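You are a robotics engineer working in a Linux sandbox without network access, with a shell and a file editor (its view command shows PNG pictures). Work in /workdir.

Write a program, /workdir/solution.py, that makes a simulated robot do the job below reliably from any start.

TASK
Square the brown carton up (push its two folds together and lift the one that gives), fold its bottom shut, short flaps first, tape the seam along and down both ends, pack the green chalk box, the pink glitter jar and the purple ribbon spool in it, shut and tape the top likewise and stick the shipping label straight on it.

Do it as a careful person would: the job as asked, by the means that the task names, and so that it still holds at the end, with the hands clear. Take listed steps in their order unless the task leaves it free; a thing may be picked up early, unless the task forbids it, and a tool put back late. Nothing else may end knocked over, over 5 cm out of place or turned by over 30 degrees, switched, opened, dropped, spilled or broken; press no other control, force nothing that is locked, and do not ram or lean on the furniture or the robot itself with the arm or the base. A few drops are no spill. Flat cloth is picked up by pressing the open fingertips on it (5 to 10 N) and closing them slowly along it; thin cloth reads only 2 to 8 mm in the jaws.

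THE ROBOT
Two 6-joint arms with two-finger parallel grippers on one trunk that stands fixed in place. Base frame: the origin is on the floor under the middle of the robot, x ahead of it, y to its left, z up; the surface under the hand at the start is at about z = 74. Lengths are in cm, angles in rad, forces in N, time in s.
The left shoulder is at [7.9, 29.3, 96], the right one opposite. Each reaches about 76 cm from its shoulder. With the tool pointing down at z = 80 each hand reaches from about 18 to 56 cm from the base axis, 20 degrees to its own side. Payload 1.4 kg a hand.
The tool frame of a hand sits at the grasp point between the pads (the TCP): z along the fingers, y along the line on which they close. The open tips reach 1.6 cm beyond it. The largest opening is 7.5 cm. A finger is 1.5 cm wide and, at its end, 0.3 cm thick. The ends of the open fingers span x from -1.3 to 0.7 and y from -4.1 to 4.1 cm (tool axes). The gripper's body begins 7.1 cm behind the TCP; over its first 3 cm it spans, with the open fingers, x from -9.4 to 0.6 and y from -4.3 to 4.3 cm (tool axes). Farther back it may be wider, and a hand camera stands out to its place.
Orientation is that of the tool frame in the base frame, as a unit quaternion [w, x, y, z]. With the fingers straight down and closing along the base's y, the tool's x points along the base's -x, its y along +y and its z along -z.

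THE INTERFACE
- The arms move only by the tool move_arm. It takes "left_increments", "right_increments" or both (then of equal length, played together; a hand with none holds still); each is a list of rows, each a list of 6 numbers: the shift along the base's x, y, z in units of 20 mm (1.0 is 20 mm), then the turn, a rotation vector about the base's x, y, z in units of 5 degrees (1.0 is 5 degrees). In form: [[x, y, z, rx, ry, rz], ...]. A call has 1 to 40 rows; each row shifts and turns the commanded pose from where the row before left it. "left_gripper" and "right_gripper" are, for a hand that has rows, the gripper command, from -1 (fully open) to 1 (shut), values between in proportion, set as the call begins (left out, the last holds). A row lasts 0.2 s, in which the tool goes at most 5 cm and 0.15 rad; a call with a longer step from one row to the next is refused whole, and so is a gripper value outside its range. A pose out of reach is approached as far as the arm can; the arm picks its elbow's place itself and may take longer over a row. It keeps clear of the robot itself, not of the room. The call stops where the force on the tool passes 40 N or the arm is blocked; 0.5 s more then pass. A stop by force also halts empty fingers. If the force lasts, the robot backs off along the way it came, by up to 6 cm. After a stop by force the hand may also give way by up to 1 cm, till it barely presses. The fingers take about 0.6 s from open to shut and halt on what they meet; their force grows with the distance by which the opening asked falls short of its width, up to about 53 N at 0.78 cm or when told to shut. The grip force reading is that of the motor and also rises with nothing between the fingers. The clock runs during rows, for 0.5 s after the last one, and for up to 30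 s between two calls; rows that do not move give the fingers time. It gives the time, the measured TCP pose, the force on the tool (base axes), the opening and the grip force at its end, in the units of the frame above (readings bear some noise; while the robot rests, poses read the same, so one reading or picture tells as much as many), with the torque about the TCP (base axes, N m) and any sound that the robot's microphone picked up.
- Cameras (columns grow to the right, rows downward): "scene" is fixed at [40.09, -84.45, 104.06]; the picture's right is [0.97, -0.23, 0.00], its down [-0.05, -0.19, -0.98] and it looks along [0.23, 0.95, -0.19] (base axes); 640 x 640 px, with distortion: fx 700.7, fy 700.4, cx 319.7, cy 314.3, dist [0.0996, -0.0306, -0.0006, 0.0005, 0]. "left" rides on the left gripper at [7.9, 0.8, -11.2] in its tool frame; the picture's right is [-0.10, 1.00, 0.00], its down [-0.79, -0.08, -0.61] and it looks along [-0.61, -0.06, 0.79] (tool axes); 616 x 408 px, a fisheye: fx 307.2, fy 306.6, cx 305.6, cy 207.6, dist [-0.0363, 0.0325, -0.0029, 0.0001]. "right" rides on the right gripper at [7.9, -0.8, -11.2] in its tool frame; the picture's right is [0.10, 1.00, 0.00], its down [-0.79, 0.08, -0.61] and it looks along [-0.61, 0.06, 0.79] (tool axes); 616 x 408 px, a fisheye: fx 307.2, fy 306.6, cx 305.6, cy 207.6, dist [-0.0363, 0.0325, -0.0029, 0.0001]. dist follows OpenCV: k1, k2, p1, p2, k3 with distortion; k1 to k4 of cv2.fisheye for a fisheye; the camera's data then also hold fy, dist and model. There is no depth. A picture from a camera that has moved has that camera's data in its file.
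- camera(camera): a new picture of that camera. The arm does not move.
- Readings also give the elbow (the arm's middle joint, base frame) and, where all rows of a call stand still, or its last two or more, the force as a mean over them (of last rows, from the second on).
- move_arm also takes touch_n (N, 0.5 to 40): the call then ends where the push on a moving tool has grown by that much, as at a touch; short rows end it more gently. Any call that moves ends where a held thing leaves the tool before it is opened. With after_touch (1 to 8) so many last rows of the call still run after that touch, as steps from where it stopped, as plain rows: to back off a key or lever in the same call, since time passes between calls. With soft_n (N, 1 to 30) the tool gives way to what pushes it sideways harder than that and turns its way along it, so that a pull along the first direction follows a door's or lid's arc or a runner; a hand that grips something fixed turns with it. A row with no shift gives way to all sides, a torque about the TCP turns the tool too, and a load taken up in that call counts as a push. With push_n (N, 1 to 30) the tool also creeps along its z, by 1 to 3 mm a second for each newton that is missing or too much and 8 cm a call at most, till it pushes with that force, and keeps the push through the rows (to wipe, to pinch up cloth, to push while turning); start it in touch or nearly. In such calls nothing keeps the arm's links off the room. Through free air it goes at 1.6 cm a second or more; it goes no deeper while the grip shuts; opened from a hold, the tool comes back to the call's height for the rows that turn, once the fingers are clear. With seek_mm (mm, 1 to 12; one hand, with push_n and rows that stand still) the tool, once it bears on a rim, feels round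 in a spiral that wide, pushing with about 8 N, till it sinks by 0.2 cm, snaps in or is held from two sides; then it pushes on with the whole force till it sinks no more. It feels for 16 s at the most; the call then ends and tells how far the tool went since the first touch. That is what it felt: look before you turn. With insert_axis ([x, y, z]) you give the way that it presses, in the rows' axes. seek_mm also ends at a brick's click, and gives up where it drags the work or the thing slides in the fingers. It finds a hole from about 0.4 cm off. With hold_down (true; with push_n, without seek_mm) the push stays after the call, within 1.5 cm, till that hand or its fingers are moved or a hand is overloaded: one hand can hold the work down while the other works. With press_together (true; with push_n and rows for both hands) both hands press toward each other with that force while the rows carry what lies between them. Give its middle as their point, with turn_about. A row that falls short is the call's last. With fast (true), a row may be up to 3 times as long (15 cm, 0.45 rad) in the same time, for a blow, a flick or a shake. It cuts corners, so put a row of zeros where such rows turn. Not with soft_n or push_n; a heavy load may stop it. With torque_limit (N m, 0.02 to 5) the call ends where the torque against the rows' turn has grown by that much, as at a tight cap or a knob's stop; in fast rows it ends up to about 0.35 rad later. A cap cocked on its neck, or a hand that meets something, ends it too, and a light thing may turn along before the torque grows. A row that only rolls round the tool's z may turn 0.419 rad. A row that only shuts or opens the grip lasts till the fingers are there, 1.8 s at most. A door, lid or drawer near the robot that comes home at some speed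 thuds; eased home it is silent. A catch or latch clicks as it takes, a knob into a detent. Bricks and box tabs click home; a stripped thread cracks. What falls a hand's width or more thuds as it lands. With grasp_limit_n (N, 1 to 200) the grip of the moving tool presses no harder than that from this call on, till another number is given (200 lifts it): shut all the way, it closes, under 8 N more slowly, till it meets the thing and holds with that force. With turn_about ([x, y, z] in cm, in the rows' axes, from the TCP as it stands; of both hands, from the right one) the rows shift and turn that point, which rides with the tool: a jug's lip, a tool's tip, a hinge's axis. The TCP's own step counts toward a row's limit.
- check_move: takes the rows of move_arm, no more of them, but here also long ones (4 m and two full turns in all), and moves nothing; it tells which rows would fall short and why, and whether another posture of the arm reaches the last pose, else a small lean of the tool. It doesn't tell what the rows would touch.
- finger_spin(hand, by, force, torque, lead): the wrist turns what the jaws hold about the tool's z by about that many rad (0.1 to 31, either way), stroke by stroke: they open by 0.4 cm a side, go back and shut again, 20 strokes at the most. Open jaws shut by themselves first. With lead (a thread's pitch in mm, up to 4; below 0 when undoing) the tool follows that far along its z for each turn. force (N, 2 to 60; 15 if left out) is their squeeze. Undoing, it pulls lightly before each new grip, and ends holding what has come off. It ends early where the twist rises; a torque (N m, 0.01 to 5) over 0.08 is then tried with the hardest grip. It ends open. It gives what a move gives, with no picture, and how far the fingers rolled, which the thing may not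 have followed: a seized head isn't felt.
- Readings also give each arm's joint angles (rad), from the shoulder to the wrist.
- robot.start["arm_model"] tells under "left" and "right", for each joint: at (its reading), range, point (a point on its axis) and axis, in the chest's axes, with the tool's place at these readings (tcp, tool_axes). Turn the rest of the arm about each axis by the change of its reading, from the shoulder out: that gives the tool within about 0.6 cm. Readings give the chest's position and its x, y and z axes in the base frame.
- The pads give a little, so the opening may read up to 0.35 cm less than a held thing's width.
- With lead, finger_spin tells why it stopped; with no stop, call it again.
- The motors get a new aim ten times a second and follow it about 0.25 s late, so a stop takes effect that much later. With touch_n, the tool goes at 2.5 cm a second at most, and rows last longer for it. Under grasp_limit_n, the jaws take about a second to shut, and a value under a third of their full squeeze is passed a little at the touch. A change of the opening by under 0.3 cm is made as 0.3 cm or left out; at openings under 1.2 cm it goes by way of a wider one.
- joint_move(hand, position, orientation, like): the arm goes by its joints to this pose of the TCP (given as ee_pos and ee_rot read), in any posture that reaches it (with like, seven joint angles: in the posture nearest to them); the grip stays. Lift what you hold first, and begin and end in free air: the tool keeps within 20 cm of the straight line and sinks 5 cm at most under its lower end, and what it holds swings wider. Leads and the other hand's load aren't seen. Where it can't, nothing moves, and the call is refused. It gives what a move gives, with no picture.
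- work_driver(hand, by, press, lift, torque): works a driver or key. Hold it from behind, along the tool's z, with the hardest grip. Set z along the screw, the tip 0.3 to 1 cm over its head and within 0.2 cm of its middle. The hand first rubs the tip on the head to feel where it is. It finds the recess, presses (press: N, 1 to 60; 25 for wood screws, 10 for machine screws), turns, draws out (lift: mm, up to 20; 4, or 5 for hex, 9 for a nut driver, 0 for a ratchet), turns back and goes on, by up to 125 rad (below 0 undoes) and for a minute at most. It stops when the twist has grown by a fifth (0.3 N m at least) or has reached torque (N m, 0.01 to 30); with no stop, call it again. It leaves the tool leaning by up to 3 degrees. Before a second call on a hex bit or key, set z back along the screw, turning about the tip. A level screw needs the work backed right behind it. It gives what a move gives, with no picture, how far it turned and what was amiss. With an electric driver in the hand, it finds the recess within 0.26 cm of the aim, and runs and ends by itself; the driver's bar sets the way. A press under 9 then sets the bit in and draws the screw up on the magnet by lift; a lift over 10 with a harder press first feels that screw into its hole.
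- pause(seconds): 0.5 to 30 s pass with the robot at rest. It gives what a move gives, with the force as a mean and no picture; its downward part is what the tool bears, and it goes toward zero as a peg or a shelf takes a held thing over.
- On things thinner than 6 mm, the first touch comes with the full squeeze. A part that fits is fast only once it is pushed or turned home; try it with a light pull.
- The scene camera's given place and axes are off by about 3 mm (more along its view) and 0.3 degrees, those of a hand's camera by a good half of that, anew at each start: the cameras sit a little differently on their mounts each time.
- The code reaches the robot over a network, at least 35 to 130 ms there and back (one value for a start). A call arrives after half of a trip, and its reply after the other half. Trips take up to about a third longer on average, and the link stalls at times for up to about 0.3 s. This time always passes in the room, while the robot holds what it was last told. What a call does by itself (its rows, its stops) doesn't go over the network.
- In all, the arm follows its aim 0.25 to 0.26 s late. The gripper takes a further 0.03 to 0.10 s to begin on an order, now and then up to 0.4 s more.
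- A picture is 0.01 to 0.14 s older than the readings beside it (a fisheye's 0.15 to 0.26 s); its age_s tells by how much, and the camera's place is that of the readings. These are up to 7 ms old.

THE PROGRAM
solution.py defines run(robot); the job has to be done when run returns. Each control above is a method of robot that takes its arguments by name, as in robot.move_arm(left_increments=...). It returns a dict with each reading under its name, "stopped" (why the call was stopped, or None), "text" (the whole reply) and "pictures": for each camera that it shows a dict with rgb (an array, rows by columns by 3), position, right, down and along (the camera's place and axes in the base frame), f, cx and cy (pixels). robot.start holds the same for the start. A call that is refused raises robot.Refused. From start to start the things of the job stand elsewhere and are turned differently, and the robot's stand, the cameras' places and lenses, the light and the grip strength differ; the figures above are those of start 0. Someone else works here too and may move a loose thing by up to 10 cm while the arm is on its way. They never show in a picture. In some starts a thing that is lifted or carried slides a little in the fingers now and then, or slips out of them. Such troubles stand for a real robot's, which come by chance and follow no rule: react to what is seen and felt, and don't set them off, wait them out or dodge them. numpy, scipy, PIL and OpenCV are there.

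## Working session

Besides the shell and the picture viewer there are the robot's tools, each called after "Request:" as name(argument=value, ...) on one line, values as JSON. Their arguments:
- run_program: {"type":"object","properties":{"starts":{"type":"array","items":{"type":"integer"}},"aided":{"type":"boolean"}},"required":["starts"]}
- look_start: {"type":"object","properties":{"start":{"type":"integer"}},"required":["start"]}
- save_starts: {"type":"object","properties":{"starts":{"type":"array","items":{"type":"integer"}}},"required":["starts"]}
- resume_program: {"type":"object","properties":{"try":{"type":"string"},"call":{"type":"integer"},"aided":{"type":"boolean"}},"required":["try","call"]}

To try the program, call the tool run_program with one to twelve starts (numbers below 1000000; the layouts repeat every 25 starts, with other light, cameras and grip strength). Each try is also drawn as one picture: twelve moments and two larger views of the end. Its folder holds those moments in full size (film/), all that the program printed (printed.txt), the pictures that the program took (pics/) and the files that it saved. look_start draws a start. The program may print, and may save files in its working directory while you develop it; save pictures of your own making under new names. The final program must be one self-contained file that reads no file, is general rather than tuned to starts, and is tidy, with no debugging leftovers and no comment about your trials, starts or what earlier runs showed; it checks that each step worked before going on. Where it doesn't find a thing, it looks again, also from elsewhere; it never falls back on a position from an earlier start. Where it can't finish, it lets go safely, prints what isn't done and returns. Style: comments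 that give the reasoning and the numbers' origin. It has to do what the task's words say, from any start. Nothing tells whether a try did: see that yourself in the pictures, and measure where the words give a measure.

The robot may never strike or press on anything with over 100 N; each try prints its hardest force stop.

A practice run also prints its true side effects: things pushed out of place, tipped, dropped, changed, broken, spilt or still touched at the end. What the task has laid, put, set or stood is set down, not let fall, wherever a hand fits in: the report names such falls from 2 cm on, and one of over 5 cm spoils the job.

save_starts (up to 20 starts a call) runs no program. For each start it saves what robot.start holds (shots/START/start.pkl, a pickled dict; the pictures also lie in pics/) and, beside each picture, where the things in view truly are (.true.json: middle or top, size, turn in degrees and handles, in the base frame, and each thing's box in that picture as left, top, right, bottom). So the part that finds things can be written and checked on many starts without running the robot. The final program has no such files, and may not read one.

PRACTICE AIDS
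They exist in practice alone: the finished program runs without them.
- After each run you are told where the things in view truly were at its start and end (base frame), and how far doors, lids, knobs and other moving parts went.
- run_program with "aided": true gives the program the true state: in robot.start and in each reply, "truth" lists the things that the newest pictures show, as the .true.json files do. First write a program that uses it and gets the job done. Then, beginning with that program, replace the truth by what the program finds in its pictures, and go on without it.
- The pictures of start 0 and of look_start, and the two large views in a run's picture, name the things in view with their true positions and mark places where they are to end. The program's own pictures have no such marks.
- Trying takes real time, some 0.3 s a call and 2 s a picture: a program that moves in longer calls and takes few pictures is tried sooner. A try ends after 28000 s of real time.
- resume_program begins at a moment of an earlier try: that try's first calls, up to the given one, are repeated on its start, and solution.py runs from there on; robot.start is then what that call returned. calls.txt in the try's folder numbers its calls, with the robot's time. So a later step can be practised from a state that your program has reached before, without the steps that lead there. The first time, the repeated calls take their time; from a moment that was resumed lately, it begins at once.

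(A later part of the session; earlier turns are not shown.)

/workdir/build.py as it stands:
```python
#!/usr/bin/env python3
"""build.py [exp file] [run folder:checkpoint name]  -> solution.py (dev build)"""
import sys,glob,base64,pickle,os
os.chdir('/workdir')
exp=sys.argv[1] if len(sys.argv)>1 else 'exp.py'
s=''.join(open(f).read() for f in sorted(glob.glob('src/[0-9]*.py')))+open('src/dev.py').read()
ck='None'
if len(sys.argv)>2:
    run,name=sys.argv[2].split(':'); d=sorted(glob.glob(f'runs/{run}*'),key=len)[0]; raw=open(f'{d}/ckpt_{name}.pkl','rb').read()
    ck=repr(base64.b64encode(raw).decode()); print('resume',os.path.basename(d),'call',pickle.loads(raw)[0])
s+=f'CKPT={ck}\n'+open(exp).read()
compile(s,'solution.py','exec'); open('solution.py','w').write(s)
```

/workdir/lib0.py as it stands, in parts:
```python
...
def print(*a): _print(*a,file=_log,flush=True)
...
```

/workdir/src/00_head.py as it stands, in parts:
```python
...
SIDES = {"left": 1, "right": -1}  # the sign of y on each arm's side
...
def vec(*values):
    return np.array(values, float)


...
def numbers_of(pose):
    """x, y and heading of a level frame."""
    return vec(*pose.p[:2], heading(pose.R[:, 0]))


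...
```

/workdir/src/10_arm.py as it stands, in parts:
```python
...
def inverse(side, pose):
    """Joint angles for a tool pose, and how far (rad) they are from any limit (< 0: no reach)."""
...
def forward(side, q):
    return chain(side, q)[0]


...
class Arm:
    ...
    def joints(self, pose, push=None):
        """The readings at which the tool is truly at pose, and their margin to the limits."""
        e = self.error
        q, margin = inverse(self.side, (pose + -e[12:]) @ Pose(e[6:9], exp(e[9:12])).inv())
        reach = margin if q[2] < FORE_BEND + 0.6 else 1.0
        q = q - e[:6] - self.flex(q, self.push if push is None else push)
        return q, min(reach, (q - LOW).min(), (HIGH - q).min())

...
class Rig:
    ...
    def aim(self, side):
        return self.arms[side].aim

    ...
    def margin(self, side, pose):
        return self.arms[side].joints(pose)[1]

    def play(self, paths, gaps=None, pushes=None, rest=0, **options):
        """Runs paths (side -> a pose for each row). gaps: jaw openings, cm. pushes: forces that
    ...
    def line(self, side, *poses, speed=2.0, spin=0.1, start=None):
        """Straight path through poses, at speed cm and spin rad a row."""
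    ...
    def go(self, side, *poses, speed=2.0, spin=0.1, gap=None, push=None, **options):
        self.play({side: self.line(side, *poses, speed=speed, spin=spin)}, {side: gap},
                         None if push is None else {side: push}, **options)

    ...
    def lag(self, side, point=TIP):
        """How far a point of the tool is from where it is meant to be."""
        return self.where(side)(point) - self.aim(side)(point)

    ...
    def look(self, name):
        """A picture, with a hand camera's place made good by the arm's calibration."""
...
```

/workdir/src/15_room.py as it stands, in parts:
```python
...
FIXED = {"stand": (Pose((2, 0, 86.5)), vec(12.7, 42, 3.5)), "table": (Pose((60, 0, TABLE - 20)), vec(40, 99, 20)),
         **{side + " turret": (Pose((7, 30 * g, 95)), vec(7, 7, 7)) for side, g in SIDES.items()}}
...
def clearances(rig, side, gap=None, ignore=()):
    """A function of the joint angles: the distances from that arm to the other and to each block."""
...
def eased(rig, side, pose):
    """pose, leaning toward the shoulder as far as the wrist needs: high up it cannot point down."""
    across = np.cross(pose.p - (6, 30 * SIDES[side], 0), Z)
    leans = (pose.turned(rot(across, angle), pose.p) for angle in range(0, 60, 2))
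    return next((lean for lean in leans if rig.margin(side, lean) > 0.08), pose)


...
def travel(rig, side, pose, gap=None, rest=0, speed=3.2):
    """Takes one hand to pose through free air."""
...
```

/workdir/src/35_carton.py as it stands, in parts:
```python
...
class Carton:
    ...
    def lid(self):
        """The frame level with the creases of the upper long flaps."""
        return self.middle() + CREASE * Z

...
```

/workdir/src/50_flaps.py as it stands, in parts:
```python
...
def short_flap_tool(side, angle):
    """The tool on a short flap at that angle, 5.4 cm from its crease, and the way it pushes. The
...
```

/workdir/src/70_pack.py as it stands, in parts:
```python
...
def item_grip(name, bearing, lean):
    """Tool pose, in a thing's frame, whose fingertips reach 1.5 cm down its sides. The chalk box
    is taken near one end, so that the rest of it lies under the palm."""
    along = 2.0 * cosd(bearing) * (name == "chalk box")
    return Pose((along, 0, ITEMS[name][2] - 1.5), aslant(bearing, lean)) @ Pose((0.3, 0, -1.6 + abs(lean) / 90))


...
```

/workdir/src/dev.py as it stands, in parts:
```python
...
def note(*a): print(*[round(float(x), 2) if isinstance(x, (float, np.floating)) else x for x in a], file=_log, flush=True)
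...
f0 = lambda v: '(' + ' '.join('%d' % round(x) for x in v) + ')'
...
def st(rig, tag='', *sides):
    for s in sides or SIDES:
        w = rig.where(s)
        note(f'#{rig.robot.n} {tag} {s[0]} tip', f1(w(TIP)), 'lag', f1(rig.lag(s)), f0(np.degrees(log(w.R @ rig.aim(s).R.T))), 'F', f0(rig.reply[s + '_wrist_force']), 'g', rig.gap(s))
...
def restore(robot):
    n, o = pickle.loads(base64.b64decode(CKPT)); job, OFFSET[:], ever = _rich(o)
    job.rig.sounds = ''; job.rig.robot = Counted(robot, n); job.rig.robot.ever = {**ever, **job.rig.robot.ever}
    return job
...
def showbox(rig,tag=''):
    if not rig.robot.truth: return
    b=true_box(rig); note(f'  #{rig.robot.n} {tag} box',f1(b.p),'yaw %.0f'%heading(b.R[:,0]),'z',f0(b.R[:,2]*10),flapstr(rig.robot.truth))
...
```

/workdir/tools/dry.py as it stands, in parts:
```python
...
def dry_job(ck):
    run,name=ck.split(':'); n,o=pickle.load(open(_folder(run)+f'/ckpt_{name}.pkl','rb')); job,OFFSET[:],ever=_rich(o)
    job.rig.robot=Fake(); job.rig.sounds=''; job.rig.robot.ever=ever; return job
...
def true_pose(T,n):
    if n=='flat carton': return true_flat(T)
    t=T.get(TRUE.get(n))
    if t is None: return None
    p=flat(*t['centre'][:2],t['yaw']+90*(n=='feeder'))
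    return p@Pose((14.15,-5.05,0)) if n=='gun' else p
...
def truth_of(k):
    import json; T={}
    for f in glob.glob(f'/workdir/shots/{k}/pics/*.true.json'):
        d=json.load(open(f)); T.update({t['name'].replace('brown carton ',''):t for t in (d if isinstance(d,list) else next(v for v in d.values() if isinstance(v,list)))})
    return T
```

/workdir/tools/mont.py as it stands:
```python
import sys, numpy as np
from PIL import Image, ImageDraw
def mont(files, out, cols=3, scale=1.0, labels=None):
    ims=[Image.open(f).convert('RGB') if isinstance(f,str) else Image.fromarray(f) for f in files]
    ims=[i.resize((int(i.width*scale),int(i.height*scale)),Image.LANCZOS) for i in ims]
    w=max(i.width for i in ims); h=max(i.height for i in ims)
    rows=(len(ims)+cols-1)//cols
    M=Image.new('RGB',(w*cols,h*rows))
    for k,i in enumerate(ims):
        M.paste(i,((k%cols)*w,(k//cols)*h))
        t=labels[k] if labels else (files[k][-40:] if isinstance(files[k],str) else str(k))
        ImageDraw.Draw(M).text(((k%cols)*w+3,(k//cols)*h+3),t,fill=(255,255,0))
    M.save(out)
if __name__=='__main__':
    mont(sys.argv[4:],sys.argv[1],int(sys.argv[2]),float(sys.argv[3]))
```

```bash
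cd /workdir; for k in 101 109 102; do echo == $k; grep -E "place to|flat \[|margin|TROUBLE|STOP" runs/088_start$k/log.txt | cut -c1-150 | head -22; done
```

```text
== 101
  place to fold and tape [ 47.5 -14.5 137. ] 0.99
  place to fold and tape [ 50. -16. 137.] 1.16
  place to pack [40.  0. 60.] 0.68
  place to square the carton [ 45. -31.  81.] 0.52
  place to lay the gun [ 59.  -62.9  24. ] 1.09
  place to lay the gun aside [ 56. -72.  12.] 0.35
  #122 flat [  53.6  -20.6 -169.9] err [-0.   0.  -0.9] 2
  #136 flat [  47.2  -30.1 -169.7] err [ 0.1 -0.1 -0.7] 2
  #151 flat [ 43.3 -31.4 167.8] err [ 0.3 -0.2 -1.3] 2
  #166 flat [ 45.4 -31.5 130.6] err [ 0.3  0.1 -0.7] 2
  #181 flat [ 46.1 -31.7  91.5] err [ 0.3  0.3 -0.2] 2
  #196 flat [ 46.  -31.4  83. ] err [ 0.2  0.1 -0.7] 2
  !! margin 197 right -0.24 [-0.7  1.5  0.2  1.8  0.9 -0.6]
  !! margin 198 right -0.23 [-0.7  1.5  0.2  1.7  0.9 -0.5]
  !! margin 203 right -0.17 [-0.7  1.6  0.2  1.7  0.9 -0.5]
  STOP 204 stopped in row 1 (right hand): the arm was blocked (hand on something outside); the commanded pose is now the measured one
TROUBLE stopped in row 1 (right hand): the arm was blocked (hand on something outside); the commanded pose is now the measured one ['square_up:both(x,
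  #215 flat [ 45.9 -31.4  82.8] err [ 0.2  0.2 -0.9] 2
  !! margin 216 right -0.24 [-0.7  1.5  0.2  1.8  0.9 -0.5]
  !! margin 217 right -0.23 [-0.7  1.5  0.2  1.7  0.9 -0.5]
  STOP 221 stopped in row 2 (right hand): the arm was blocked (hand on something outside); the commanded pose is now the measured one
TROUBLE stopped in row 2 (right hand): the arm was blocked (hand on something outside); the commanded pose is now the measured one ['square_up:rig.set
== 109
  place to fold and tape [ 47.5 -13.  137. ] 1.09
  place to fold and tape [ 50.  -14.5 137. ] 1.12
  place to pack [40.  0. 70.] 0.85
  place to square the carton [ 45.  -13.  104.5] 0.88
  place to lay the gun [ 65.  -56.9  24. ] 1.03
  #78 flat [ 51.5 -25.4 104.5] err [-0.1 -0.2  0. ] 2
  #92 flat [ 47.3 -14.6 117.1] err [-0.2  0.1  0.3] 2
  #107 flat [ 46.4 -13.6 104.3] err [-0.3  0.1  0.4] 2
  !! margin 108 right -0.08 [-0.3  1.4  0.4  1.6  0.8 -0.5]
  !! margin 109 right -0.14 [-0.3  1.5  0.2  1.7  0.8 -0.5]
  !! margin 114 right -0.1 [-0.3  1.6  0.2  1.6  0.8 -0.5]
  !! margin 115 right -0.05 [-0.3  1.6  0.2  1.6  0.8 -0.5]
TROUBLE a fingertip rides on the carton ['square_up:raise Trouble("a fingertip rides on the ']
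  #130 flat [ 46.5 -13.5 104.2] err [-0.2  0.   0.3] 2
  !! margin 131 right -0.08 [-0.3  1.4  0.4  1.6  0.8 -0.5]
  !! margin 132 right -0.14 [-0.3  1.5  0.2  1.7  0.8 -0.5]
  !! margin 137 right -0.1 [-0.3  1.6  0.2  1.6  0.8 -0.5]
  !! margin 138 right -0.05 [-0.3  1.6  0.2  1.6  0.8 -0.5]
TROUBLE a fingertip rides on the carton ['square_up:raise Trouble("a fingertip rides on the ']
  #153 flat [ 46.4 -13.  105.2] err [-0.3  0.   0.1] 2
  !! margin 154 right -0.08 [-0.2  1.4  0.4  1.6  0.8 -0.5]
  !! margin 155 right -0.15 [-0.3  1.5  0.2  1.7  0.8 -0.5]
== 102
  place to fold and tape [ 49.5 -13.  134. ] 0.85
  place to fold and tape [ 51. -16. 137.] 1.15
  place to pack [42.  0. 70.] -0.67
  place to square the carton [ 45.   -7.  105.9] 0.89
TROUBLE the chalk box is out of reach ['clear_item:grip = take_item(rig, side, name, MOVING', 'take_item:item, grip = close_in(rig, side, name, c', 'c
  place to fold and tape [ 49.5 -13.  134. ] 0.85
  place to fold and tape [ 51. -16. 137.] 1.15
  place to pack [42.  0. 70.] -0.59
  place to square the carton [ 45.   -7.  105.9] 0.97
TROUBLE the chalk box is out of reach ['clear_item:grip = take_item(rig, side, name, MOVING', 'take_item:item, grip = close_in(rig, side, name, c', 'c
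  place to fold and tape [ 49.5 -13.  134. ] 0.85
  place to fold and tape [ 51. -16. 137.] 1.15
  place to pack [42.  0. 70.] -0.59
  place to square the carton [ 45.   -7.  105.9] 0.97
TROUBLE the chalk box is out of reach ['clear_item:grip = take_item(rig, side, name, MOVING', 'take_item:item, grip = close_in(rig, side, name, c', 'c
  place to fold and tape [ 49.5 -13.  134. ] 0.85
  place to fold and tape [ 51. -16. 137.] 1.15
  place to pack [42.  0. 70.] -0.59
  place to square the carton [ 45.   -7.  105.9] 0.97
TROUBLE the chalk box is out of reach ['clear_item:grip = take_item(rig, side, name, MOVING', 'take_item:item, grip = close_in(rig, side, name, c', 'c
```

```bash
cd /workdir; cat > /tmp/t2.py <<'EOF'
exec(open('/workdir/tools/dry.py').read())
for k in range(25):
    T=truth_of(k); out=[]
    for n in ('flat carton','gun','feeder','chalk box','glitter jar','ribbon spool'):
        p=true_pose(T,n); out.append('%s %s'%(n[:4],f0(numbers_of(p))[:] if p else '-'))
    l=T.get('leaflet'); out.append('leaf %s'%(f0([*l['centre'][:2],l['yaw']+90]) if l else '-'))
    print(k,' '.join(out))
EOF
python3 /tmp/t2.py; grep sees runs/088_start102/log.txt | head -8
```

```text
0 flat (49 -10 1) gun - feed (59 18 0) chal (38 12 -21) glit (42 25 -174) ribb (50 12 71) leaf -
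1 flat (55 -20 -169) gun (73 -42 12) feed (65 20 35) chal (39 -4 11) glit (46 6 -141) ribb (58 2 102) leaf -
2 flat (51 -19 106) gun - feed (67 15 3) chal (67 2 -16) glit (50 10 68) ribb (53 23 -170) leaf -
3 flat (46 -19 124) gun - feed (61 18 7) chal (45 31 19) glit (52 7 -33) ribb (39 5 -56) leaf -
4 flat (42 -19 71) gun - feed (54 18 0) chal (52 4 -89) glit (29 22 65) ribb (60 7 -165) leaf -
5 flat (51 -30 121) gun - feed (70 0 22) chal (44 6 -108) glit (60 12 -144) ribb (59 -4 -135) leaf -
6 flat (50 -21 121) gun - feed (48 21 -17) chal (31 1 -85) glit (45 3 -121) ribb (39 14 -69) leaf -
7 flat (51 -19 113) gun - feed (63 19 36) chal (42 16 45) glit (43 3 72) ribb (55 35 -176) leaf -
8 flat (47 -22 90) gun - feed (59 12 0) chal (43 24 86) glit (36 15 -156) ribb (65 2 -24) leaf -
9 flat (52 -26 104) gun - feed (69 12 23) chal (48 -1 -62) glit (51 20 153) ribb (51 11 125) leaf -
10 flat (47 -26 74) gun - feed (62 14 25) chal (49 9 -13) glit (36 13 70) ribb (43 21 109) leaf (74 -20 -15)
11 flat (49 -36 74) gun - feed (64 -2 -32) chal (47 2 97) glit (38 -6 -144) ribb (56 16 -109) leaf -
12 flat (54 -20 108) gun - feed (66 15 11) chal (42 5 95) glit (57 10 72) ribb (50 10 -180) leaf -
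13 flat (48 -13 84) gun - feed (56 27 20) chal (40 16 -33) glit (53 13 92) ribb (38 30 -95) leaf -
14 flat (43 -22 108) gun - feed (58 10 6) chal (34 16 -81) glit (36 3 148) ribb (44 8 171) leaf -
15 flat (50 -25 60) gun - feed (56 12 -33) chal (34 -4 -125) glit (35 11 -30) ribb (43 7 -120) leaf -
16 flat (55 -22 155) gun - feed (58 26 -9) chal (48 7 154) glit (43 20 144) ribb (61 -4 5) leaf -
17 flat (48 -14 11) gun - feed (59 18 0) chal (35 25 -21) glit (50 23 -36) ribb (46 7 -54) leaf -
18 flat (54 -21 124) gun - feed (58 6 26) chal (47 19 -120) glit (35 -3 104) ribb (47 3 -156) leaf -
19 flat (37 -14 92) gun - feed (56 14 -14) chal (42 11 -14) glit (36 21 -18) ribb (32 32 57) leaf -
20 flat (48 -9 4) gun - feed (59 18 0) chal (47 19 -159) glit (50 29 -31) ribb (35 8 68) leaf -
21 flat (48 -20 81) gun (70 -52 7) feed (65 3 26) chal (37 5 36) glit (32 -6 153) ribb (51 7 -62) leaf -
22 flat (49 -29 71) gun - feed (63 4 17) chal (35 1 178) glit (45 6 76) ribb (50 -5 -148) leaf -
23 flat (45 -20 86) gun - feed (62 18 -12) chal (36 13 -142) glit (52 18 -58) ribb (58 0 105) leaf -
24 flat (45 -39 64) gun - feed (50 11 -9) chal (38 1 -18) glit (54 -16 64) ribb (36 17 -109) leaf -
  sees flat carton [ 49.2 -19.1 105.9] 0.79 3
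  sees leaflet [ 86.5 -23.6   2.8] 0.66 20
  sees feeder [66.1 15.3  4.6] 0.84 20
  sees gun [ 82.  -51.3  20.4] 0.75 20
  sees chalk box [ 66.    2.8 -13.4] 0.7 20
  sees ribbon spool [51.6 22.9  0. ] 0.6 20
  sees glitter jar [48.8 10.   0. ] 0.41 20
```

```bash
cd /workdir; cat > /tmp/t3.py <<'EOF'
exec(open('/workdir/tools/dry.py').read())
job=dry_job('088_start102:1'); rig=job.rig; p=rig.things['chalk box']; print(numbers_of(rig.things['table']))
for side in SIDES:
  for lean in (20,35,42,48,55):
    t=p@item_grip('chalk box',180,lean); q,m=rig.arms[side].joints(t)
    d=clearances(rig,side,7.5)(q); names=['ahead','arm']+list({**FIXED,**rig.room})
    print(side,lean,'%.2f'%m,np.round(q,2).tolist(),[f'{n}={v:.1f}' for n,v in zip(names,d) if v<2], 'up %.2f'%rig.margin(side,eased(rig,side,t+6*Z)))
EOF
python3 /tmp/t3.py
```

```text
[ 72.4 -21.7   1. ]
left 20 -0.53 [0.46, 1.49, 0.22, 1.01, 1.67, 0.18] ['table=1.2', 'flat carton=0.5', 'feeder=-0.7', 'chalk box=1.1'] up 0.15
left 35 0.10 [0.48, 1.33, 0.61, 0.52, 1.72, 0.17] ['table=1.9', 'feeder=0.0', 'chalk box=-0.4'] up 0.12
left 42 0.87 [0.49, 1.19, 0.98, 0.18, 1.75, 0.16] ['table=1.9', 'feeder=-0.1', 'chalk box=-0.4', 'glitter jar=0.7'] up 0.89
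left 48 0.93 [0.49, 1.13, 1.17, -0.06, 1.77, 0.15] ['table=1.8', 'feeder=-0.3', 'chalk box=-0.4', 'glitter jar=-0.0'] up 1.00
left 55 0.96 [0.5, 1.1, 1.34, -0.32, 1.8, 0.13] ['table=-0.1', 'feeder=-0.3', 'chalk box=-0.4', 'glitter jar=-0.0'] up 1.00
right 20 -1.01 [0.52, 1.51, 0.21, 1.17, 1.78, 0.77] ['table=-0.2', 'flat carton=-1.1'] up 0.14
right 35 -0.55 [0.57, 1.54, 0.21, 0.95, 1.98, 0.75] ['table=-0.1', 'flat carton=-0.8', 'chalk box=-0.5'] up 0.10
right 42 -0.36 [0.6, 1.56, 0.21, 0.83, 2.07, 0.72] ['table=-0.0', 'flat carton=0.2', 'feeder=1.8', 'chalk box=-1.5', 'glitter jar=1.6'] up 0.12
right 48 -0.20 [0.62, 1.59, 0.21, 0.72, 2.15, 0.69] ['table=-0.0', 'flat carton=1.0', 'feeder=0.6', 'chalk box=-1.3', 'glitter jar=0.4'] up 0.13
right 55 -0.04 [0.64, 1.62, 0.21, 0.57, 2.23, 0.64] ['table=-0.6', 'flat carton=1.8', 'feeder=-0.7', 'chalk box=-0.1', 'glitter jar=-0.6'] up 0.09
```

```bash
cd /workdir; grep -A26 "===== 4" runs/088_start105/log.txt | cut -c1-175; grep -B4 "===== 4" runs/088_start105/log.txt | cut -c1-175
```

```text
===== 4 fold its bottom
  ERR 204 right [-0.001, 0.049, -0.137, 0.072] travel
  confirm [-0.1  0.   1.1] 0.95 0.94
  #207 9 behind -0.3 -0.4 F 2.7 2.6 box 46.8 -11.9 86.1 yaw 139 z (0 0 -10) wall 83.8 B 8,16,0,-4 T 0,0,0,5
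  #208 25 behind -0.2 -1.2 F 2.4 1.2 box 47.2 -12.8 86.1 yaw 140 z (0 0 -10) wall 85.9 B 8,46,0,-4 T 0,0,0,2
  #209 40 behind -0.3 -1.0 F 2.1 1.0 box 47.9 -13.5 86.1 yaw 141 z (0 0 -10) wall 85.0 B 6,64,0,-5 T 0,0,0,1
  #210 55 behind -0.7 -1.9 F 1.3 1.0 box 49.2 -14.3 86.1 yaw 143 z (0 0 -10) wall 86.7 B -1,32,0,-5 T 0,0,0,1
  #211 75 behind 0.0 -2.4 F 1.3 1.0 box 52.3 -12.8 86.3 yaw 160 z (0 0 -10) wall 86.8 B -3,32,0,-5 T 0,0,0,1
  STOP 212 row 4 (row 4: the arm would meet the other arm; short by 1.3 cm and 0.017 rad)
TROUBLE row 4 (row 4: the arm would meet the other arm; short by 1.3 cm and 0.017 rad) ['fold_short:rig.play({side: [at(side, angle) for ang']
  ERR 217 left [0.011, -0.01, -0.13, 0.062] back_off
  ERR 218 left [0.01, 0.03, -0.183, 0.089] back_off
  STOP 219 row 1 (row 1: the arm would meet the other arm; short by 1.0 cm and 0.017 rad)
TROUBLE row 1 (row 1: the arm would meet the other arm; short by 1.0 cm and 0.017 rad) ['back_off:rig.go(side, step, speed=1)']
  STOP 222 row 1 (row 1: the arm would meet the other arm; short by 1.9 cm and 0.017 rad)
TROUBLE row 1 (row 1: the arm would meet the other arm; short by 1.9 cm and 0.017 rad) ['back_off:rig.go(side, step, speed=1)']
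  STOP 225 row 1 (row 1: the arm would meet the other arm; short by 1.7 cm and 0.017 rad)
TROUBLE row 1 (row 1: the arm would meet the other arm; short by 1.7 cm and 0.017 rad) ['back_off:rig.go(side, step, speed=1)']
  STOP 228 row 1 (row 1: the arm would meet the other arm; short by 1.8 cm and 0.017 rad)
TROUBLE row 1 (row 1: the arm would meet the other arm; short by 1.8 cm and 0.017 rad) ['back_off:rig.go(side, step, speed=1)']
  stand 26 90 left [135, 1]
#192 shut l tip 39.0 -17.4 90.8 lag -0.1 -0.4 0.2 (0 -2 0) F (0 0 -2) g 0.25
  #202 SEE 46.7 -11.8 134.9 S sh 4 (0 0 0 0) q 0.95 | err -0.0 0.4 0.0 3 wall 83.9 B 0,0,0,-4 T 0,0,2,0
CKPT 4 202 457.2
===== 4 fold its bottom
```

```bash
cd /workdir; for d in runs/088_start1{00,04,06,07,10} runs/08[67]_*; do echo $d; grep -E " (9|25|40|55|75|105|138) behind" $d/log.txt | awk '{ if ($2==9) printf "\n  w%s: ", $(NF-4); fl=($(NF-2) ~ /^90,90|^-,-|90,-|-,90/)?$NF:$(NF-2); split(fl,a,","); printf "%s[%s,%s b%s,%s F%s,%s] ", $2,a[1],a[2],$4,$5,$7,$8}' | cut -c1-250; echo; done
```

```text
runs/088_start100

  w79.2: 9[11,8 b0.1,-0.0 F3.2,3.0] 25[20,12 b0.5,1.0 F3.8,4.2] 40[32,20 b0.6,1.4 F4.4,5.8] 40[35,25 b0.4,1.1 F4.9,7.1] 40[39,32 b0.3,0.4 F5.2,7.6] 55[48,44 b0.5,0.6 F5.9,8.3] 75[62,63 b0.9,0.9 F7.0,8.5] 105[143,130 b-1.4,-1.7 F5.5,7.0] 138[148,152 b

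runs/088_start104

  w84.2: 9[9,11 b-0.0,-0.1 F3.0,2.9] 25[19,15 b0.3,0.9 F3.4,4.0] 40[34,32 b0.3,0.8 F3.7,5.0] 55[51,58 b0.2,-0.1 F3.9,4.8] 75[66,78 b0.6,-0.1 F4.6,4.8] 105[117,111 b-0.1,-0.5 F4.5,4.1] 138[147,144 b0.4,-0.8 F5.0,3.2] 
  w88.3: 9[10,12 b-0.3,-0.1 F2.7,2.9] 25[20,14 b0.2,1.0 F2.9,4.1] 40[31,33 b0.4,0.7 F3.4,4.9] 55[52,54 b-0.0,0.1 F3.4,5.0] 75[71,75 b0.2,-0.0 F3.6,5.0] 105[109,110 b0.2,-0.5 F3.8,4.4] 138[130,143 b1.4,-0.5 F5.5,3.7] 138[130,143 b1.4,-0.5 F7.3,3.1] 13

runs/088_start106

  w80.6: 9[8,9 b0.1,-0.1 F3.1,2.8] 25[18,14 b0.4,0.9 F3.6,3.9] 40[33,24 b0.4,1.2 F4.1,5.4] 40[36,27 b0.2,1.0 F4.4,6.6] 55[50,53 b0.3,0.4 F4.8,7.1] 75[73,86 b0.4,-0.4 F5.2,6.6] 105[135,124 b-1.1,-1.1 F3.9,5.2] 138[147,147 b0.5,-0.6 F4.6,4.6] 

runs/088_start107

  w81.9: 9[10,11 b0.1,-0.2 F3.1,2.7] 25[18,14 b0.4,0.9 F3.5,3.8] 40[34,29 b0.3,0.9 F3.9,4.9] 55[50,56 b0.2,0.1 F4.1,5.0] 75[71,79 b0.3,-0.1 F4.5,4.9] 105[130,115 b-1.0,-0.6 F3.3,4.2] 138[148,148 b0.3,-0.7 F3.6,3.3] 
  w87.2: 9[9,10 b0.1,-0.3 F3.1,2.7] 25[20,12 b0.4,0.8 F3.6,3.6] 40[35,21 b0.3,1.2 F4.0,5.1] 40[36,34 b0.3,0.3 F4.4,5.4] 55[54,62 b0.0,-0.6 F4.4,4.7] 75[72,84 b0.3,-0.7 F4.8,3.9] 105[116,110 b-0.3,-0.3 F4.4,3.6] 138[148,144 b-0.1,-0.1 F4.3,3.4] 

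runs/088_start110

  w83.7: 9[10,9 b0.3,-0.2 F3.3,2.8] 25[20,13 b0.7,0.8 F4.1,3.8] 40[32,24 b0.8,1.1 F5.1,5.1] 55[49,50 b0.5,0.4 F5.7,5.5] 75[67,74 b0.6,0.2 F6.4,5.8] 105[131,118 b-1.2,-0.8 F5.0,4.8] 138[150,156 b-0.3,-1.1 F4.6,3.6] 

runs/086_start16

runs/087_start16
```

```bash
cd /workdir; cat > exp.py <<'EOF'
def experiment(robot):
    job=restore(robot); rig=job.rig; carton=job.carton; lid=carton.lid()
    def at(side, angle, out=0.0, up=0.0):
        return lid @ (short_flap_tool(side, angle)[0] + vec(SIDES[side] * out, 0, up))
    def show(tag):
        rig.look('scene'); rig.look('right'); st(rig,tag); showbox(rig); note('   q',rig.arms['right'].read.round(2).tolist(), rig.reply['right_joint angles'], rig.margin('right',rig.aim('right')))
    for side, gap in (("left", 3.0), ("right", 3.5)):
        travel(rig, side, at(side, 0, 1.2, 4), gap=gap)
    show('pre')
    rig.play({side: rig.line(side, at(side, 0, 1.2), speed=0.8) for side in SIDES}); show('down')
    rig.play({side: rig.line(side, at(side, 0), speed=0.8) for side in SIDES}); show('touch')
    for a in (9,25):
        rig.play({side: [at(side, angle) for angle in np.linspace(a-9,a,4)[1:]] for side in SIDES}, pushes={side: 3*lid.R @ short_flap_tool(side, a)[1] for side in SIDES}); show(str(a))
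EOF
./build.py exp.py 088_start105:4
```

```text
resume 088_start105 call 202
```

Request:
resume_program(try="088_start105", call=202, aided=true)

```text
start 105: the program ran to its end; ended at 470 s after 16 calls; force stops 0; side effects: prize carton left bottom is still touched; prize carton right bottom is still touched; picture: runs/090_start105/film.png
truly, at the start (base frame, cm): brown carton middle [47.5, -24.0, 74.2], turned -59.0 degrees; green chalk box middle [44.2, 6.1, 75.2], turned -108.0 degrees; brown carton inside top [43.7, -26.3, 81.3], turned -59.0 degrees; pink glitter jar middle [60.5, 11.6, 75.8], turned -144.0 degrees; purple ribbon spool middle [59.3, -3.6, 75.4], turned -135.0 degrees; shipping label middle [70.4, 0.3, 81.5], turned -68.0 degrees; brown carton left bottom flap middle [38.9, -25.7, 74.8], turned to 0.0 degrees (shut 90.0, open 0.0); brown carton front bottom flap middle [40.1, -28.4, 74.2], turned to 0.0 degrees (shut 90.0, open 0.0); brown carton left wall middle [46.0, -21.4, 74.8], turned to 2.0 degrees (shut 90.0, open 0.0); brown carton left top flap middle [53.0, -17.2, 74.8], turned to 0.0 degrees (shut 90.0, open 0.0); brown carton back bottom flap middle [47.3, -40.4, 75.1], turned to 0.0 degrees (shut 90.0, open 0.0); brown carton front top flap middle [54.9, -19.6, 74.2], turned to 0.0 degrees (shut 90.0, open 0.0); brown carton back wall middle [54.7, -36.0, 75.1], turned to 178.0 degrees (shut 90.0, open 0.0); brown carton right bottom flap middle [49.2, -42.8, 74.4], turned to -0.0 degrees (shut 90.0, open 0.0); brown carton right wall middle [56.3, -38.6, 74.4], turned to 2.0 degrees (shut 90.0, open 0.0); brown carton back top flap middle [62.1, -31.6, 75.1], turned to 0.0 degrees (shut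 90.0, open 0.0)
truly, at the end (base frame, cm): brown carton middle [43.2, -17.7, 86.1], turned -40.0 degrees; green chalk box middle [37.9, 22.3, 75.2], turned 179.0 degrees; brown carton inside top [47.9, -12.2, 90.6], turned -40.0 degrees; purple ribbon spool middle [50.5, 22.5, 75.4], turned -134.0 degrees; shipping label middle [70.4, 0.3, 81.5], turned -68.0 degrees; brown carton left bottom flap middle [40.8, -6.3, 94.4], turned to 7.1 degrees (shut 90.0, open 0.0); brown carton right bottom flap middle [54.1, -17.3, 93.2], turned to 48.3 degrees (shut 90.0, open 0.0); brown carton back bottom flap middle [53.4, -7.2, 94.8], turned to -4.2 degrees (shut 90.0, open 0.0); brown carton front bottom flap middle [43.2, -17.7, 94.8], turned to 0.2 degrees (shut 90.0, open 0.0); brown carton left wall middle [40.4, -6.0, 86.1], turned to 86.0 degrees (shut 90.0, open 0.0); brown carton right wall middle [56.0, -19.1, 86.1], turned to 86.0 degrees (shut 90.0, open 0.0); brown carton back wall middle [53.2, -7.4, 86.1], turned to 94.0 degrees (shut 90.0, open 0.0); brown carton left top flap middle [40.4, -6.0, 77.9], turned to -0.0 degrees (shut 90.0, open 0.0); brown carton right top flap middle [56.0, -19.1, 77.9], turned to -0.0 degrees (shut 90.0, open 0.0); brown carton back top flap middle [53.1, -7.5, 77.5], turned to 1.8 degrees (shut 90.0, open 0.0); brown carton front top flap middle [43.2, -17.7, 77.5], turned to -0.0 degrees (shut 90.0, open 0.0)
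truly, parts that move: brown carton left bottom flap turns from 90 (shut) to 0 (open) degrees: 0 at the start, 0 to 7.1 on the way, 7.1 at the end; brown carton front bottom flap turns from 90 (shut) to 0 (open) degrees: 0 at the start, -0.1 to 0.2 on the way, 0.2 at the end; brown carton left wall turns from 90 (shut) to 0 (open) degrees: 2 at the start, 2 to 131.9 on the way, 86 at the end; brown carton left top flap turns from 90 (shut) to 0 (open) degrees: 0 at the start, 0 to 0 on the way, -0 at the end; brown carton back bottom flap turns from 90 (shut) to 0 (open) degrees: 0 at the start, -17 to 0.2 on the way, -4.2 at the end; brown carton front top flap turns from 90 (shut) to 0 (open) degrees: 0 at the start, -0.2 to 3.5 on the way, -0 at the end; brown carton back wall turns from 90 (shut) to 0 (open) degrees: 178 at the start, 48.1 to 178 on the way, 94 at the end; brown carton right bottom flap turns from 90 (shut) to 0 (open) degrees: -0 at the start, -2.3 to 48.3 on the way, 48.3 at the end
```

```bash
cd /workdir; cat runs/090_start105/log.txt | cut -c1-170; P=runs/090_start105/pics; rm -f view/a.png; python3 tools/mont.py view/a.png 3 0.68 $(ls $P/*_right.png | tail -5| sed -n '2p;3p;5p') $(ls $P/*_scene.png | tail -5| sed -n '2p;3p;5p') >/dev/null
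```

```text
  ERR 204 right [-0.0, 0.048, -0.136, 0.072] travel
#206 pre l tip 38.8 -4.6 100.1 lag -0.3 0.1 -1.0 (1 0 1) F (2 -2 1) g 2.95
#206 pre r tip 53.0 -18.1 98.8 lag -0.7 0.6 -1.6 (1 2 1) F (-2 0 -1) g 3.52
  #206  box 46.4 -12.2 86.1 yaw 138 z (0 0 -10) wall 83.9 B 0,0,0,-4 T 0,0,2,0
   q [0.21, 0.77, 0.66, 1.36, 1.28, -0.65] [0.209, 0.771, 0.0, 0.654, 1.36, 1.278, -0.646] 0.06
#209 down l tip 38.9 -4.8 96.8 lag -0.2 -0.2 -0.4 (0 -1 1) F (-1 -1 4) g 2.95
#209 down r tip 53.8 -18.0 97.8 lag 0.1 0.7 1.5 (2 -3 0) F (2 0 9) g 3.5
  #209  box 46.8 -11.9 86.1 yaw 139 z (0 0 -10) wall 84.0 B 2,-2,0,-4 T 0,0,0,5
   q [0.21, 0.65, 0.92, 1.13, 1.28, -0.64] [0.211, 0.651, 0.0, 0.918, 1.129, 1.285, -0.637] 0.37
#212 touch l tip 39.4 -5.6 96.1 lag -0.6 -0.1 -1.1 (1 0 0) F (-4 4 -1) g 2.95
#212 touch r tip 53.6 -17.7 97.8 lag 0.8 0.1 1.5 (1 -4 0) F (3 -1 9) g 3.52
  #212  box 46.8 -11.9 86.1 yaw 139 z (0 0 -10) wall 83.9 B 1,-1,0,-4 T 0,0,0,5
   q [0.22, 0.62, 0.98, 1.08, 1.3, -0.63] [0.222, 0.614, 0.0, 0.984, 1.079, 1.3, -0.628] 0.4
#215 9 l tip 40.3 -6.5 96.5 lag -0.2 -0.4 -0.6 (0 -1 0) F (-3 1 0) g 2.98
#215 9 r tip 52.4 -16.3 97.7 lag 0.2 0.9 1.4 (2 -3 1) F (3 -1 8) g 3.52
  #215  box 46.8 -11.8 86.1 yaw 139 z (0 0 -10) wall 83.7 B 7,15,0,-4 T 0,0,0,6
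   q [0.25, 0.59, 1.04, 1.07, 1.28, -0.61] [0.251, 0.585, 0.0, 1.04, 1.063, 1.285, -0.606] 0.42
#218 25 l tip 41.1 -7.3 95.6 lag -0.5 -0.1 -1.1 (0 0 0) F (-5 7 -1) g 2.98
#218 25 r tip 50.5 -14.8 95.8 lag -0.7 1.4 -0.1 (2 0 1) F (-3 -1 2) g 3.52
  #218  box 47.3 -12.8 86.1 yaw 140 z (0 0 -10) wall 86.0 B 7,48,0,-4 T 0,0,0,2
   q [0.29, 0.56, 1.14, 1.03, 1.28, -0.57] [0.29, 0.56, 0.0, 1.143, 1.026, 1.285, -0.571] 0.47
```

View /workdir/view/a.png

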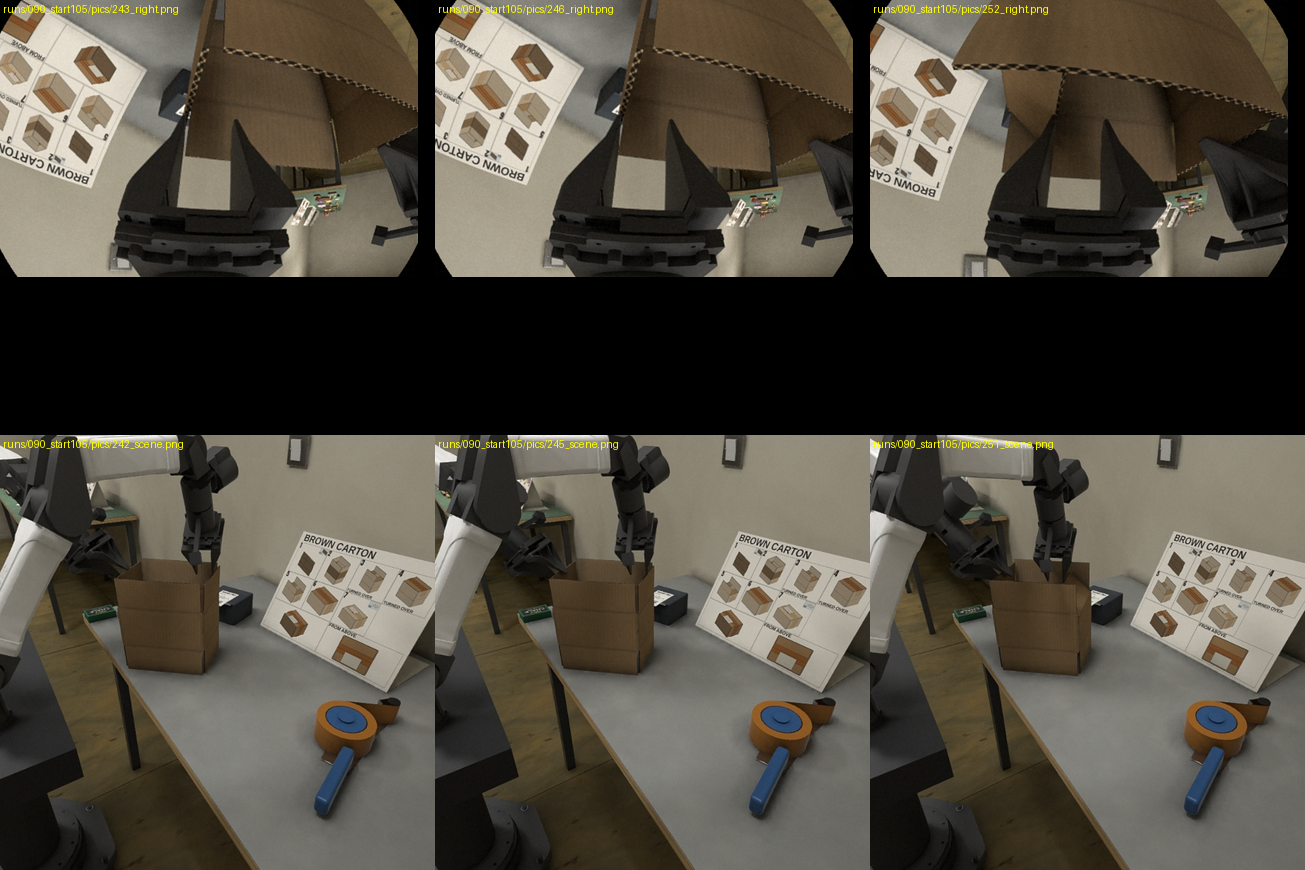

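```bash
cd /workdir; cat > exp.py <<'EOF'
def experiment(robot):
    job=restore(robot); rig=job.rig
    for side in SIDES:
        g=SIDES[side]
        q=vec(-0.3,0.5,1.1,0.9,1.5,0); travel(rig,side,forward(side,q))
        for e in (1.0,0.85,0.75,0.65,0.55,0.45,0.35,0.27):
            q=vec(-0.3,0.5+(1.1-e)/2,e,0.9+(1.1-e)/2,1.5,0)
            try: rig.go(side,forward(side,q),speed=0.5,rest=3)
            except Halted: pass
            a=rig.arms[side]
            note(side,e,'told',inverse(side,a.told)[0].round(2).tolist(),'read',a.read.round(2).tolist(),'lag',rig.lag(side),'m',rig.margin(side,a.aim))
        rig.go(side,forward(side,vec(-0.3,0.5,1.1,0.9,1.5,0)))
EOF
./build.py exp.py 088_start105:4
```

```text
resume 088_start105 call 202
```

Request:
resume_program(try="088_start105", call=202)

```text
start 105: the program ran to its end; ended at 494 s after 20 calls; force stops 0; side effects: none; picture: runs/091_start105/film.png
truly, at the start (base frame, cm): brown carton middle [47.5, -24.0, 74.2], turned -59.0 degrees; green chalk box middle [44.2, 6.1, 75.2], turned -108.0 degrees; brown carton inside top [43.7, -26.3, 81.3], turned -59.0 degrees; pink glitter jar middle [60.5, 11.6, 75.8], turned -144.0 degrees; purple ribbon spool middle [59.3, -3.6, 75.4], turned -135.0 degrees; shipping label middle [70.4, 0.3, 81.5], turned -68.0 degrees; brown carton left bottom flap middle [38.9, -25.7, 74.8], turned to 0.0 degrees (shut 90.0, open 0.0); brown carton front bottom flap middle [40.1, -28.4, 74.2], turned to 0.0 degrees (shut 90.0, open 0.0); brown carton left wall middle [46.0, -21.4, 74.8], turned to 2.0 degrees (shut 90.0, open 0.0); brown carton left top flap middle [53.0, -17.2, 74.8], turned to 0.0 degrees (shut 90.0, open 0.0);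 brown carton back bottom flap middle [47.3, -40.4, 75.1], turned to 0.0 degrees (shut 90.0, open 0.0); brown carton front top flap middle [54.9, -19.6, 74.2], turned to 0.0 degrees (shut 90.0, open 0.0); brown carton back wall middle [54.7, -36.0, 75.1], turned to 178.0 degrees (shut 90.0, open 0.0); brown carton right bottom flap middle [49.2, -42.8, 74.4], turned to -0.0 degrees (shut 90.0, open 0.0); brown carton right wall middle [56.3, -38.6, 74.4], turned to 2.0 degrees (shut 90.0, open 0.0); brown carton back top flap middle [62.1, -31.6, 75.1], turned to 0.0 degrees (shut 90.0, open 0.0)
truly, at the end (base frame, cm): brown carton middle [41.9, -16.8, 86.1], turned -42.0 degrees; green chalk box middle [37.9, 22.3, 75.2], turned 179.0 degrees; pink glitter jar middle [45.1, 14.8, 75.8], turned -144.0 degrees; purple ribbon spool middle [50.5, 22.5, 75.4], turned -134.0 degrees; shipping label middle [70.4, 0.3, 81.5], turned -68.0 degrees; brown carton right bottom flap middle [54.8, -18.8, 94.4], turned to 0.0 degrees (shut 90.0, open 0.0); brown carton right wall middle [54.8, -18.8, 86.1], turned to 83.9 degrees (shut 90.0, open 0.0); blue tape gun middle [59.4, -58.7, 76.9], turned 23.0 degrees; brown carton front bottom flap middle [42.0, -16.7, 94.8], turned to 0.2 degrees (shut 90.0, open 0.0); brown carton right top flap middle [54.8, -18.8, 77.9], turned to -0.0 degrees (shut 90.0, open 0.0); brown carton back bottom flap middle [52.8, -6.9, 94.8], turned to -4.2 degrees (shut 90.0, open 0.0); brown carton front top flap middle [42.0, -16.7, 77.5], turned to 1.6 degrees (shut 90.0, open 0.0); brown carton back wall middle [52.6, -7.1, 86.1], turned to 96.1 degrees (shut 90.0, open 0.0); leaflet middle [89.6, -30.1, 87.3], turned -85.0 degrees; brown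 carton left bottom flap middle [39.7, -5.1, 94.4], turned to 0.4 degrees (shut 90.0, open 0.0); brown carton back top flap middle [52.6, -7.1, 77.5], turned to 0.4 degrees (shut 90.0, open 0.0)
truly, parts that move: brown carton left bottom flap turns from 90 (shut) to 0 (open) degrees: 0 at the start, 0 to 0.4 on the way, 0.4 at the end; brown carton front bottom flap turns from 90 (shut) to 0 (open) degrees: 0 at the start, 0 to 0.2 on the way, 0.2 at the end; brown carton left wall turns from 90 (shut) to 0 (open) degrees: 2 at the start, 2 to 83.9 on the way, 83.9 at the end; brown carton left top flap turns from 90 (shut) to 0 (open) degrees: 0 at the start, 0 to 0 on the way, -0 at the end; brown carton back bottom flap turns from 90 (shut) to 0 (open) degrees: 0 at the start, -4.2 to 0 on the way, -4.2 at the end; brown carton front top flap turns from 90 (shut) to 0 (open) degrees: 0 at the start, 0 to 1.6 on the way, 1.6 at the end; brown carton back wall turns from 90 (shut) to 0 (open) degrees: 178 at the start, 96.1 to 178 on the way, 96.1 at the end; brown carton right bottom flap turns from 90 (shut) to 0 (open) degrees: -0 at the start, -0 to -0 on the way, 0 at the end
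```

```bash
cd /workdir; cut -c1-170 runs/091_start105/log.txt
```

```text
left 1.0 told [-0.31, 0.58, 0.97, 0.99, 1.52, -0.01] read [-0.31, 0.55, 1.02, 0.96, 1.52, -0.02] lag [-0.4  0.  -0.8] m 0.56
left 0.85 told [-0.31, 0.65, 0.82, 1.06, 1.52, -0.01] read [-0.31, 0.62, 0.89, 1.02, 1.51, -0.02] lag [-0.4  0.1 -0.8] m 0.48
left 0.75 told [-0.31, 0.7, 0.73, 1.11, 1.52, -0.01] read [-0.31, 0.67, 0.79, 1.07, 1.51, -0.02] lag [-0.3  0.1 -0.8] m 0.18
left 0.65 told [-0.31, 0.75, 0.63, 1.16, 1.52, -0.01] read [-0.31, 0.71, 0.71, 1.12, 1.51, -0.02] lag [-0.3  0.  -0.8] m 0.12
left 0.55 told [-0.31, 0.79, 0.54, 1.21, 1.52, -0.01] read [-0.31, 0.75, 0.63, 1.16, 1.51, -0.02] lag [-0.3  0.  -0.8] m 0.07
  ERR 209 left [0.004, 0.061, -0.125, 0.066] experiment
left 0.45 told [-0.31, 0.84, 0.45, 1.25, 1.52, -0.01] read [-0.31, 0.78, 0.57, 1.19, 1.51, -0.02] lag [-0.4  0.  -0.7] m 0.04
  ERR 210 left [0.004, 0.068, -0.143, 0.074] experiment
left 0.35 told [-0.31, 0.87, 0.37, 1.29, 1.52, -0.01] read [-0.31, 0.81, 0.52, 1.21, 1.51, -0.02] lag [-0.4  0.  -0.8] m 0.02
  ERR 211 left [0.004, 0.08, -0.166, 0.085] experiment
left 0.27 told [-0.31, 0.89, 0.34, 1.31, 1.52, -0.01] read [-0.31, 0.81, 0.5, 1.22, 1.51, -0.02] lag [-0.4  0.  -0.8] m 0.01
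  ERR 213 right [0.008, 0.047, -0.133, 0.082] travel
  ERR 214 right [0.009, 0.059, -0.149, 0.093] experiment
right 1.0 told [-0.3, 0.59, 0.94, 0.95, 1.49, -0.01] read [-0.31, 0.53, 1.09, 0.86, 1.45, -0.01] lag [-0.7  0.4 -1.7] m 0.6
  ERR 215 right [0.008, 0.078, -0.186, 0.113] experiment
right 0.85 told [-0.3, 0.67, 0.78, 1.03, 1.49, -0.01] read [-0.31, 0.59, 0.97, 0.92, 1.45, -0.01] lag [-0.7  0.5 -1.7] m 0.21
  ERR 216 right [0.008, 0.087, -0.201, 0.116] experiment
right 0.75 told [-0.3, 0.72, 0.67, 1.08, 1.49, -0.01] read [-0.31, 0.63, 0.87, 0.97, 1.45, -0.01] lag [-0.7  0.5 -1.6] m 0.13
  ERR 217 right [0.007, 0.116, -0.258, 0.145] experiment
right 0.65 told [-0.3, 0.78, 0.56, 1.14, 1.49, -0.01] read [-0.31, 0.66, 0.81, 1.0, 1.45, -0.01] lag [-0.8  0.5 -1.7] m 0.08
  ERR 218 right [0.008, 0.148, -0.323, 0.178] experiment
right 0.55 told [-0.3, 0.84, 0.43, 1.21, 1.49, -0.01] read [-0.31, 0.69, 0.75, 1.03, 1.45, -0.01] lag [-0.8  0.5 -1.6] m 0.03
  !! margin 218 right -0.0 [-0.3  0.9  0.2  1.3  1.5 -0. ]
  ERR 219 right [0.008, 0.204, -0.442, 0.241] experiment
right 0.45 told [-0.3, 0.92, 0.27, 1.29, 1.49, -0.01] read [-0.31, 0.72, 0.71, 1.05, 1.45, -0.01] lag [-0.8  0.5 -1.8] m -0.0
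  !! margin 219 right -0.02 [-0.3  0.9  0.2  1.3  1.5 -0. ]
  ERR 220 right [0.007, 0.193, -0.416, 0.221] experiment
right 0.35 told [-0.3, 0.92, 0.27, 1.28, 1.49, -0.01] read [-0.31, 0.73, 0.68, 1.06, 1.45, -0.01] lag [-0.9  0.5 -1.7] m -0.02
  !! margin 220 right -0.03 [-0.3  0.9  0.2  1.3  1.5 -0. ]
  ERR 221 right [0.006, 0.191, -0.419, 0.223] experiment
right 0.27 told [-0.3, 0.92, 0.27, 1.27, 1.49, -0.01] read [-0.3, 0.73, 0.69, 1.05, 1.46, -0.01] lag [-0.7  0.5 -1.9] m -0.03
```

```bash
cd /workdir; grep -B3 -A14 "===== 6" runs/088_start100/log.txt | cut -c1-200; grep -E "^#.*(shut|down|gun r)" runs/088_start100/log.txt | cut -c1-100
```

```text
    gun centre off -1.9 0.4 0.2 yaw 11.0 tilt 1
  #319 SEE 47.1 -12.5 139.0 S sh 2 (90 90 90 90) q 0.94 | err 0.1 0.2 0.0 -1 wall 87.2 B 90,92,90,90 T 0,-,0,2
CKPT 6 319 713.2
===== 6 turn it over
  STOP 320 row 25 (row 25: the arm would meet the robot's body; short by 0.3 cm and 0.0 rad)
  STOP 322 row 19 (row 19: the arm would meet the robot's body; short by 0.5 cm and 0.017 rad)
  STOP 324 row 19 (row 19: the arm would meet the robot's body; short by 0.6 cm and 0.035 rad)
TROUBLE row 19 (row 19: the arm would meet the robot's body; short by 0.6 cm and 0.035 rad) ['quarter_turn:travel(rig, side, first @ pivot_grip(sid', 'travel:return rig.play({side: path[1:]}, {side:']
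  STOP 327 row 1 (row 1: the arm would meet the robot's body; short by 1.3 cm and 0.0 rad)
TROUBLE row 1 (row 1: the arm would meet the robot's body; short by 1.3 cm and 0.0 rad) ['back_off:rig.go(side, step, speed=1)']
  STOP 330 row 1 (row 1: the arm would meet the robot's body; short by 1.0 cm and 0.0 rad)
TROUBLE row 1 (row 1: the arm would meet the robot's body; short by 1.0 cm and 0.0 rad) ['back_off:rig.go(side, step, speed=1)']
  STOP 333 row 1 (row 1: the arm would meet the robot's body; short by 1.2 cm and 0.0 rad)
TROUBLE row 1 (row 1: the arm would meet the robot's body; short by 1.2 cm and 0.0 rad) ['back_off:rig.go(side, step, speed=1)']
  STOP 336 row 1 (row 1: the arm would meet the robot's body; short by 0.9 cm and 0.0 rad)
TROUBLE row 1 (row 1: the arm would meet the robot's body; short by 0.9 cm and 0.0 rad) ['back_off:rig.go(side, step, speed=1)']
#51 gun r tip 45.7 -52.4 75.3 lag 0.3 -0.1 0.4 (0 -1 0) F (2 0 3) g 2.2
#200 shut l tip 36.7 -14.1 91.5 lag 0.2 -0.4 1.0 (-1 -2 0) F (1 -1 -2) g 0.25
#236 shut l tip 45.6 -2.5 95.9 lag -0.2 -0.2 -0.3 (0 0 0) F (-2 4 0) g 0.25
#251 shut l tip 35.5 -12.6 96.1 lag -0.1 -0.1 -0.2 (0 0 0) F (-2 3 0) g 0.25
#271 gun r tip 36.9 -69.7 74.8 lag 0.1 0.2 -0.1 (0 0 0) F (-1 1 2) g 2.2
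#279 down 28 l tip 42.2 -8.9 92.2 lag 0.2 -0.5 0.6 (-1 0 0) F (0 -2 16) g 4.0
```

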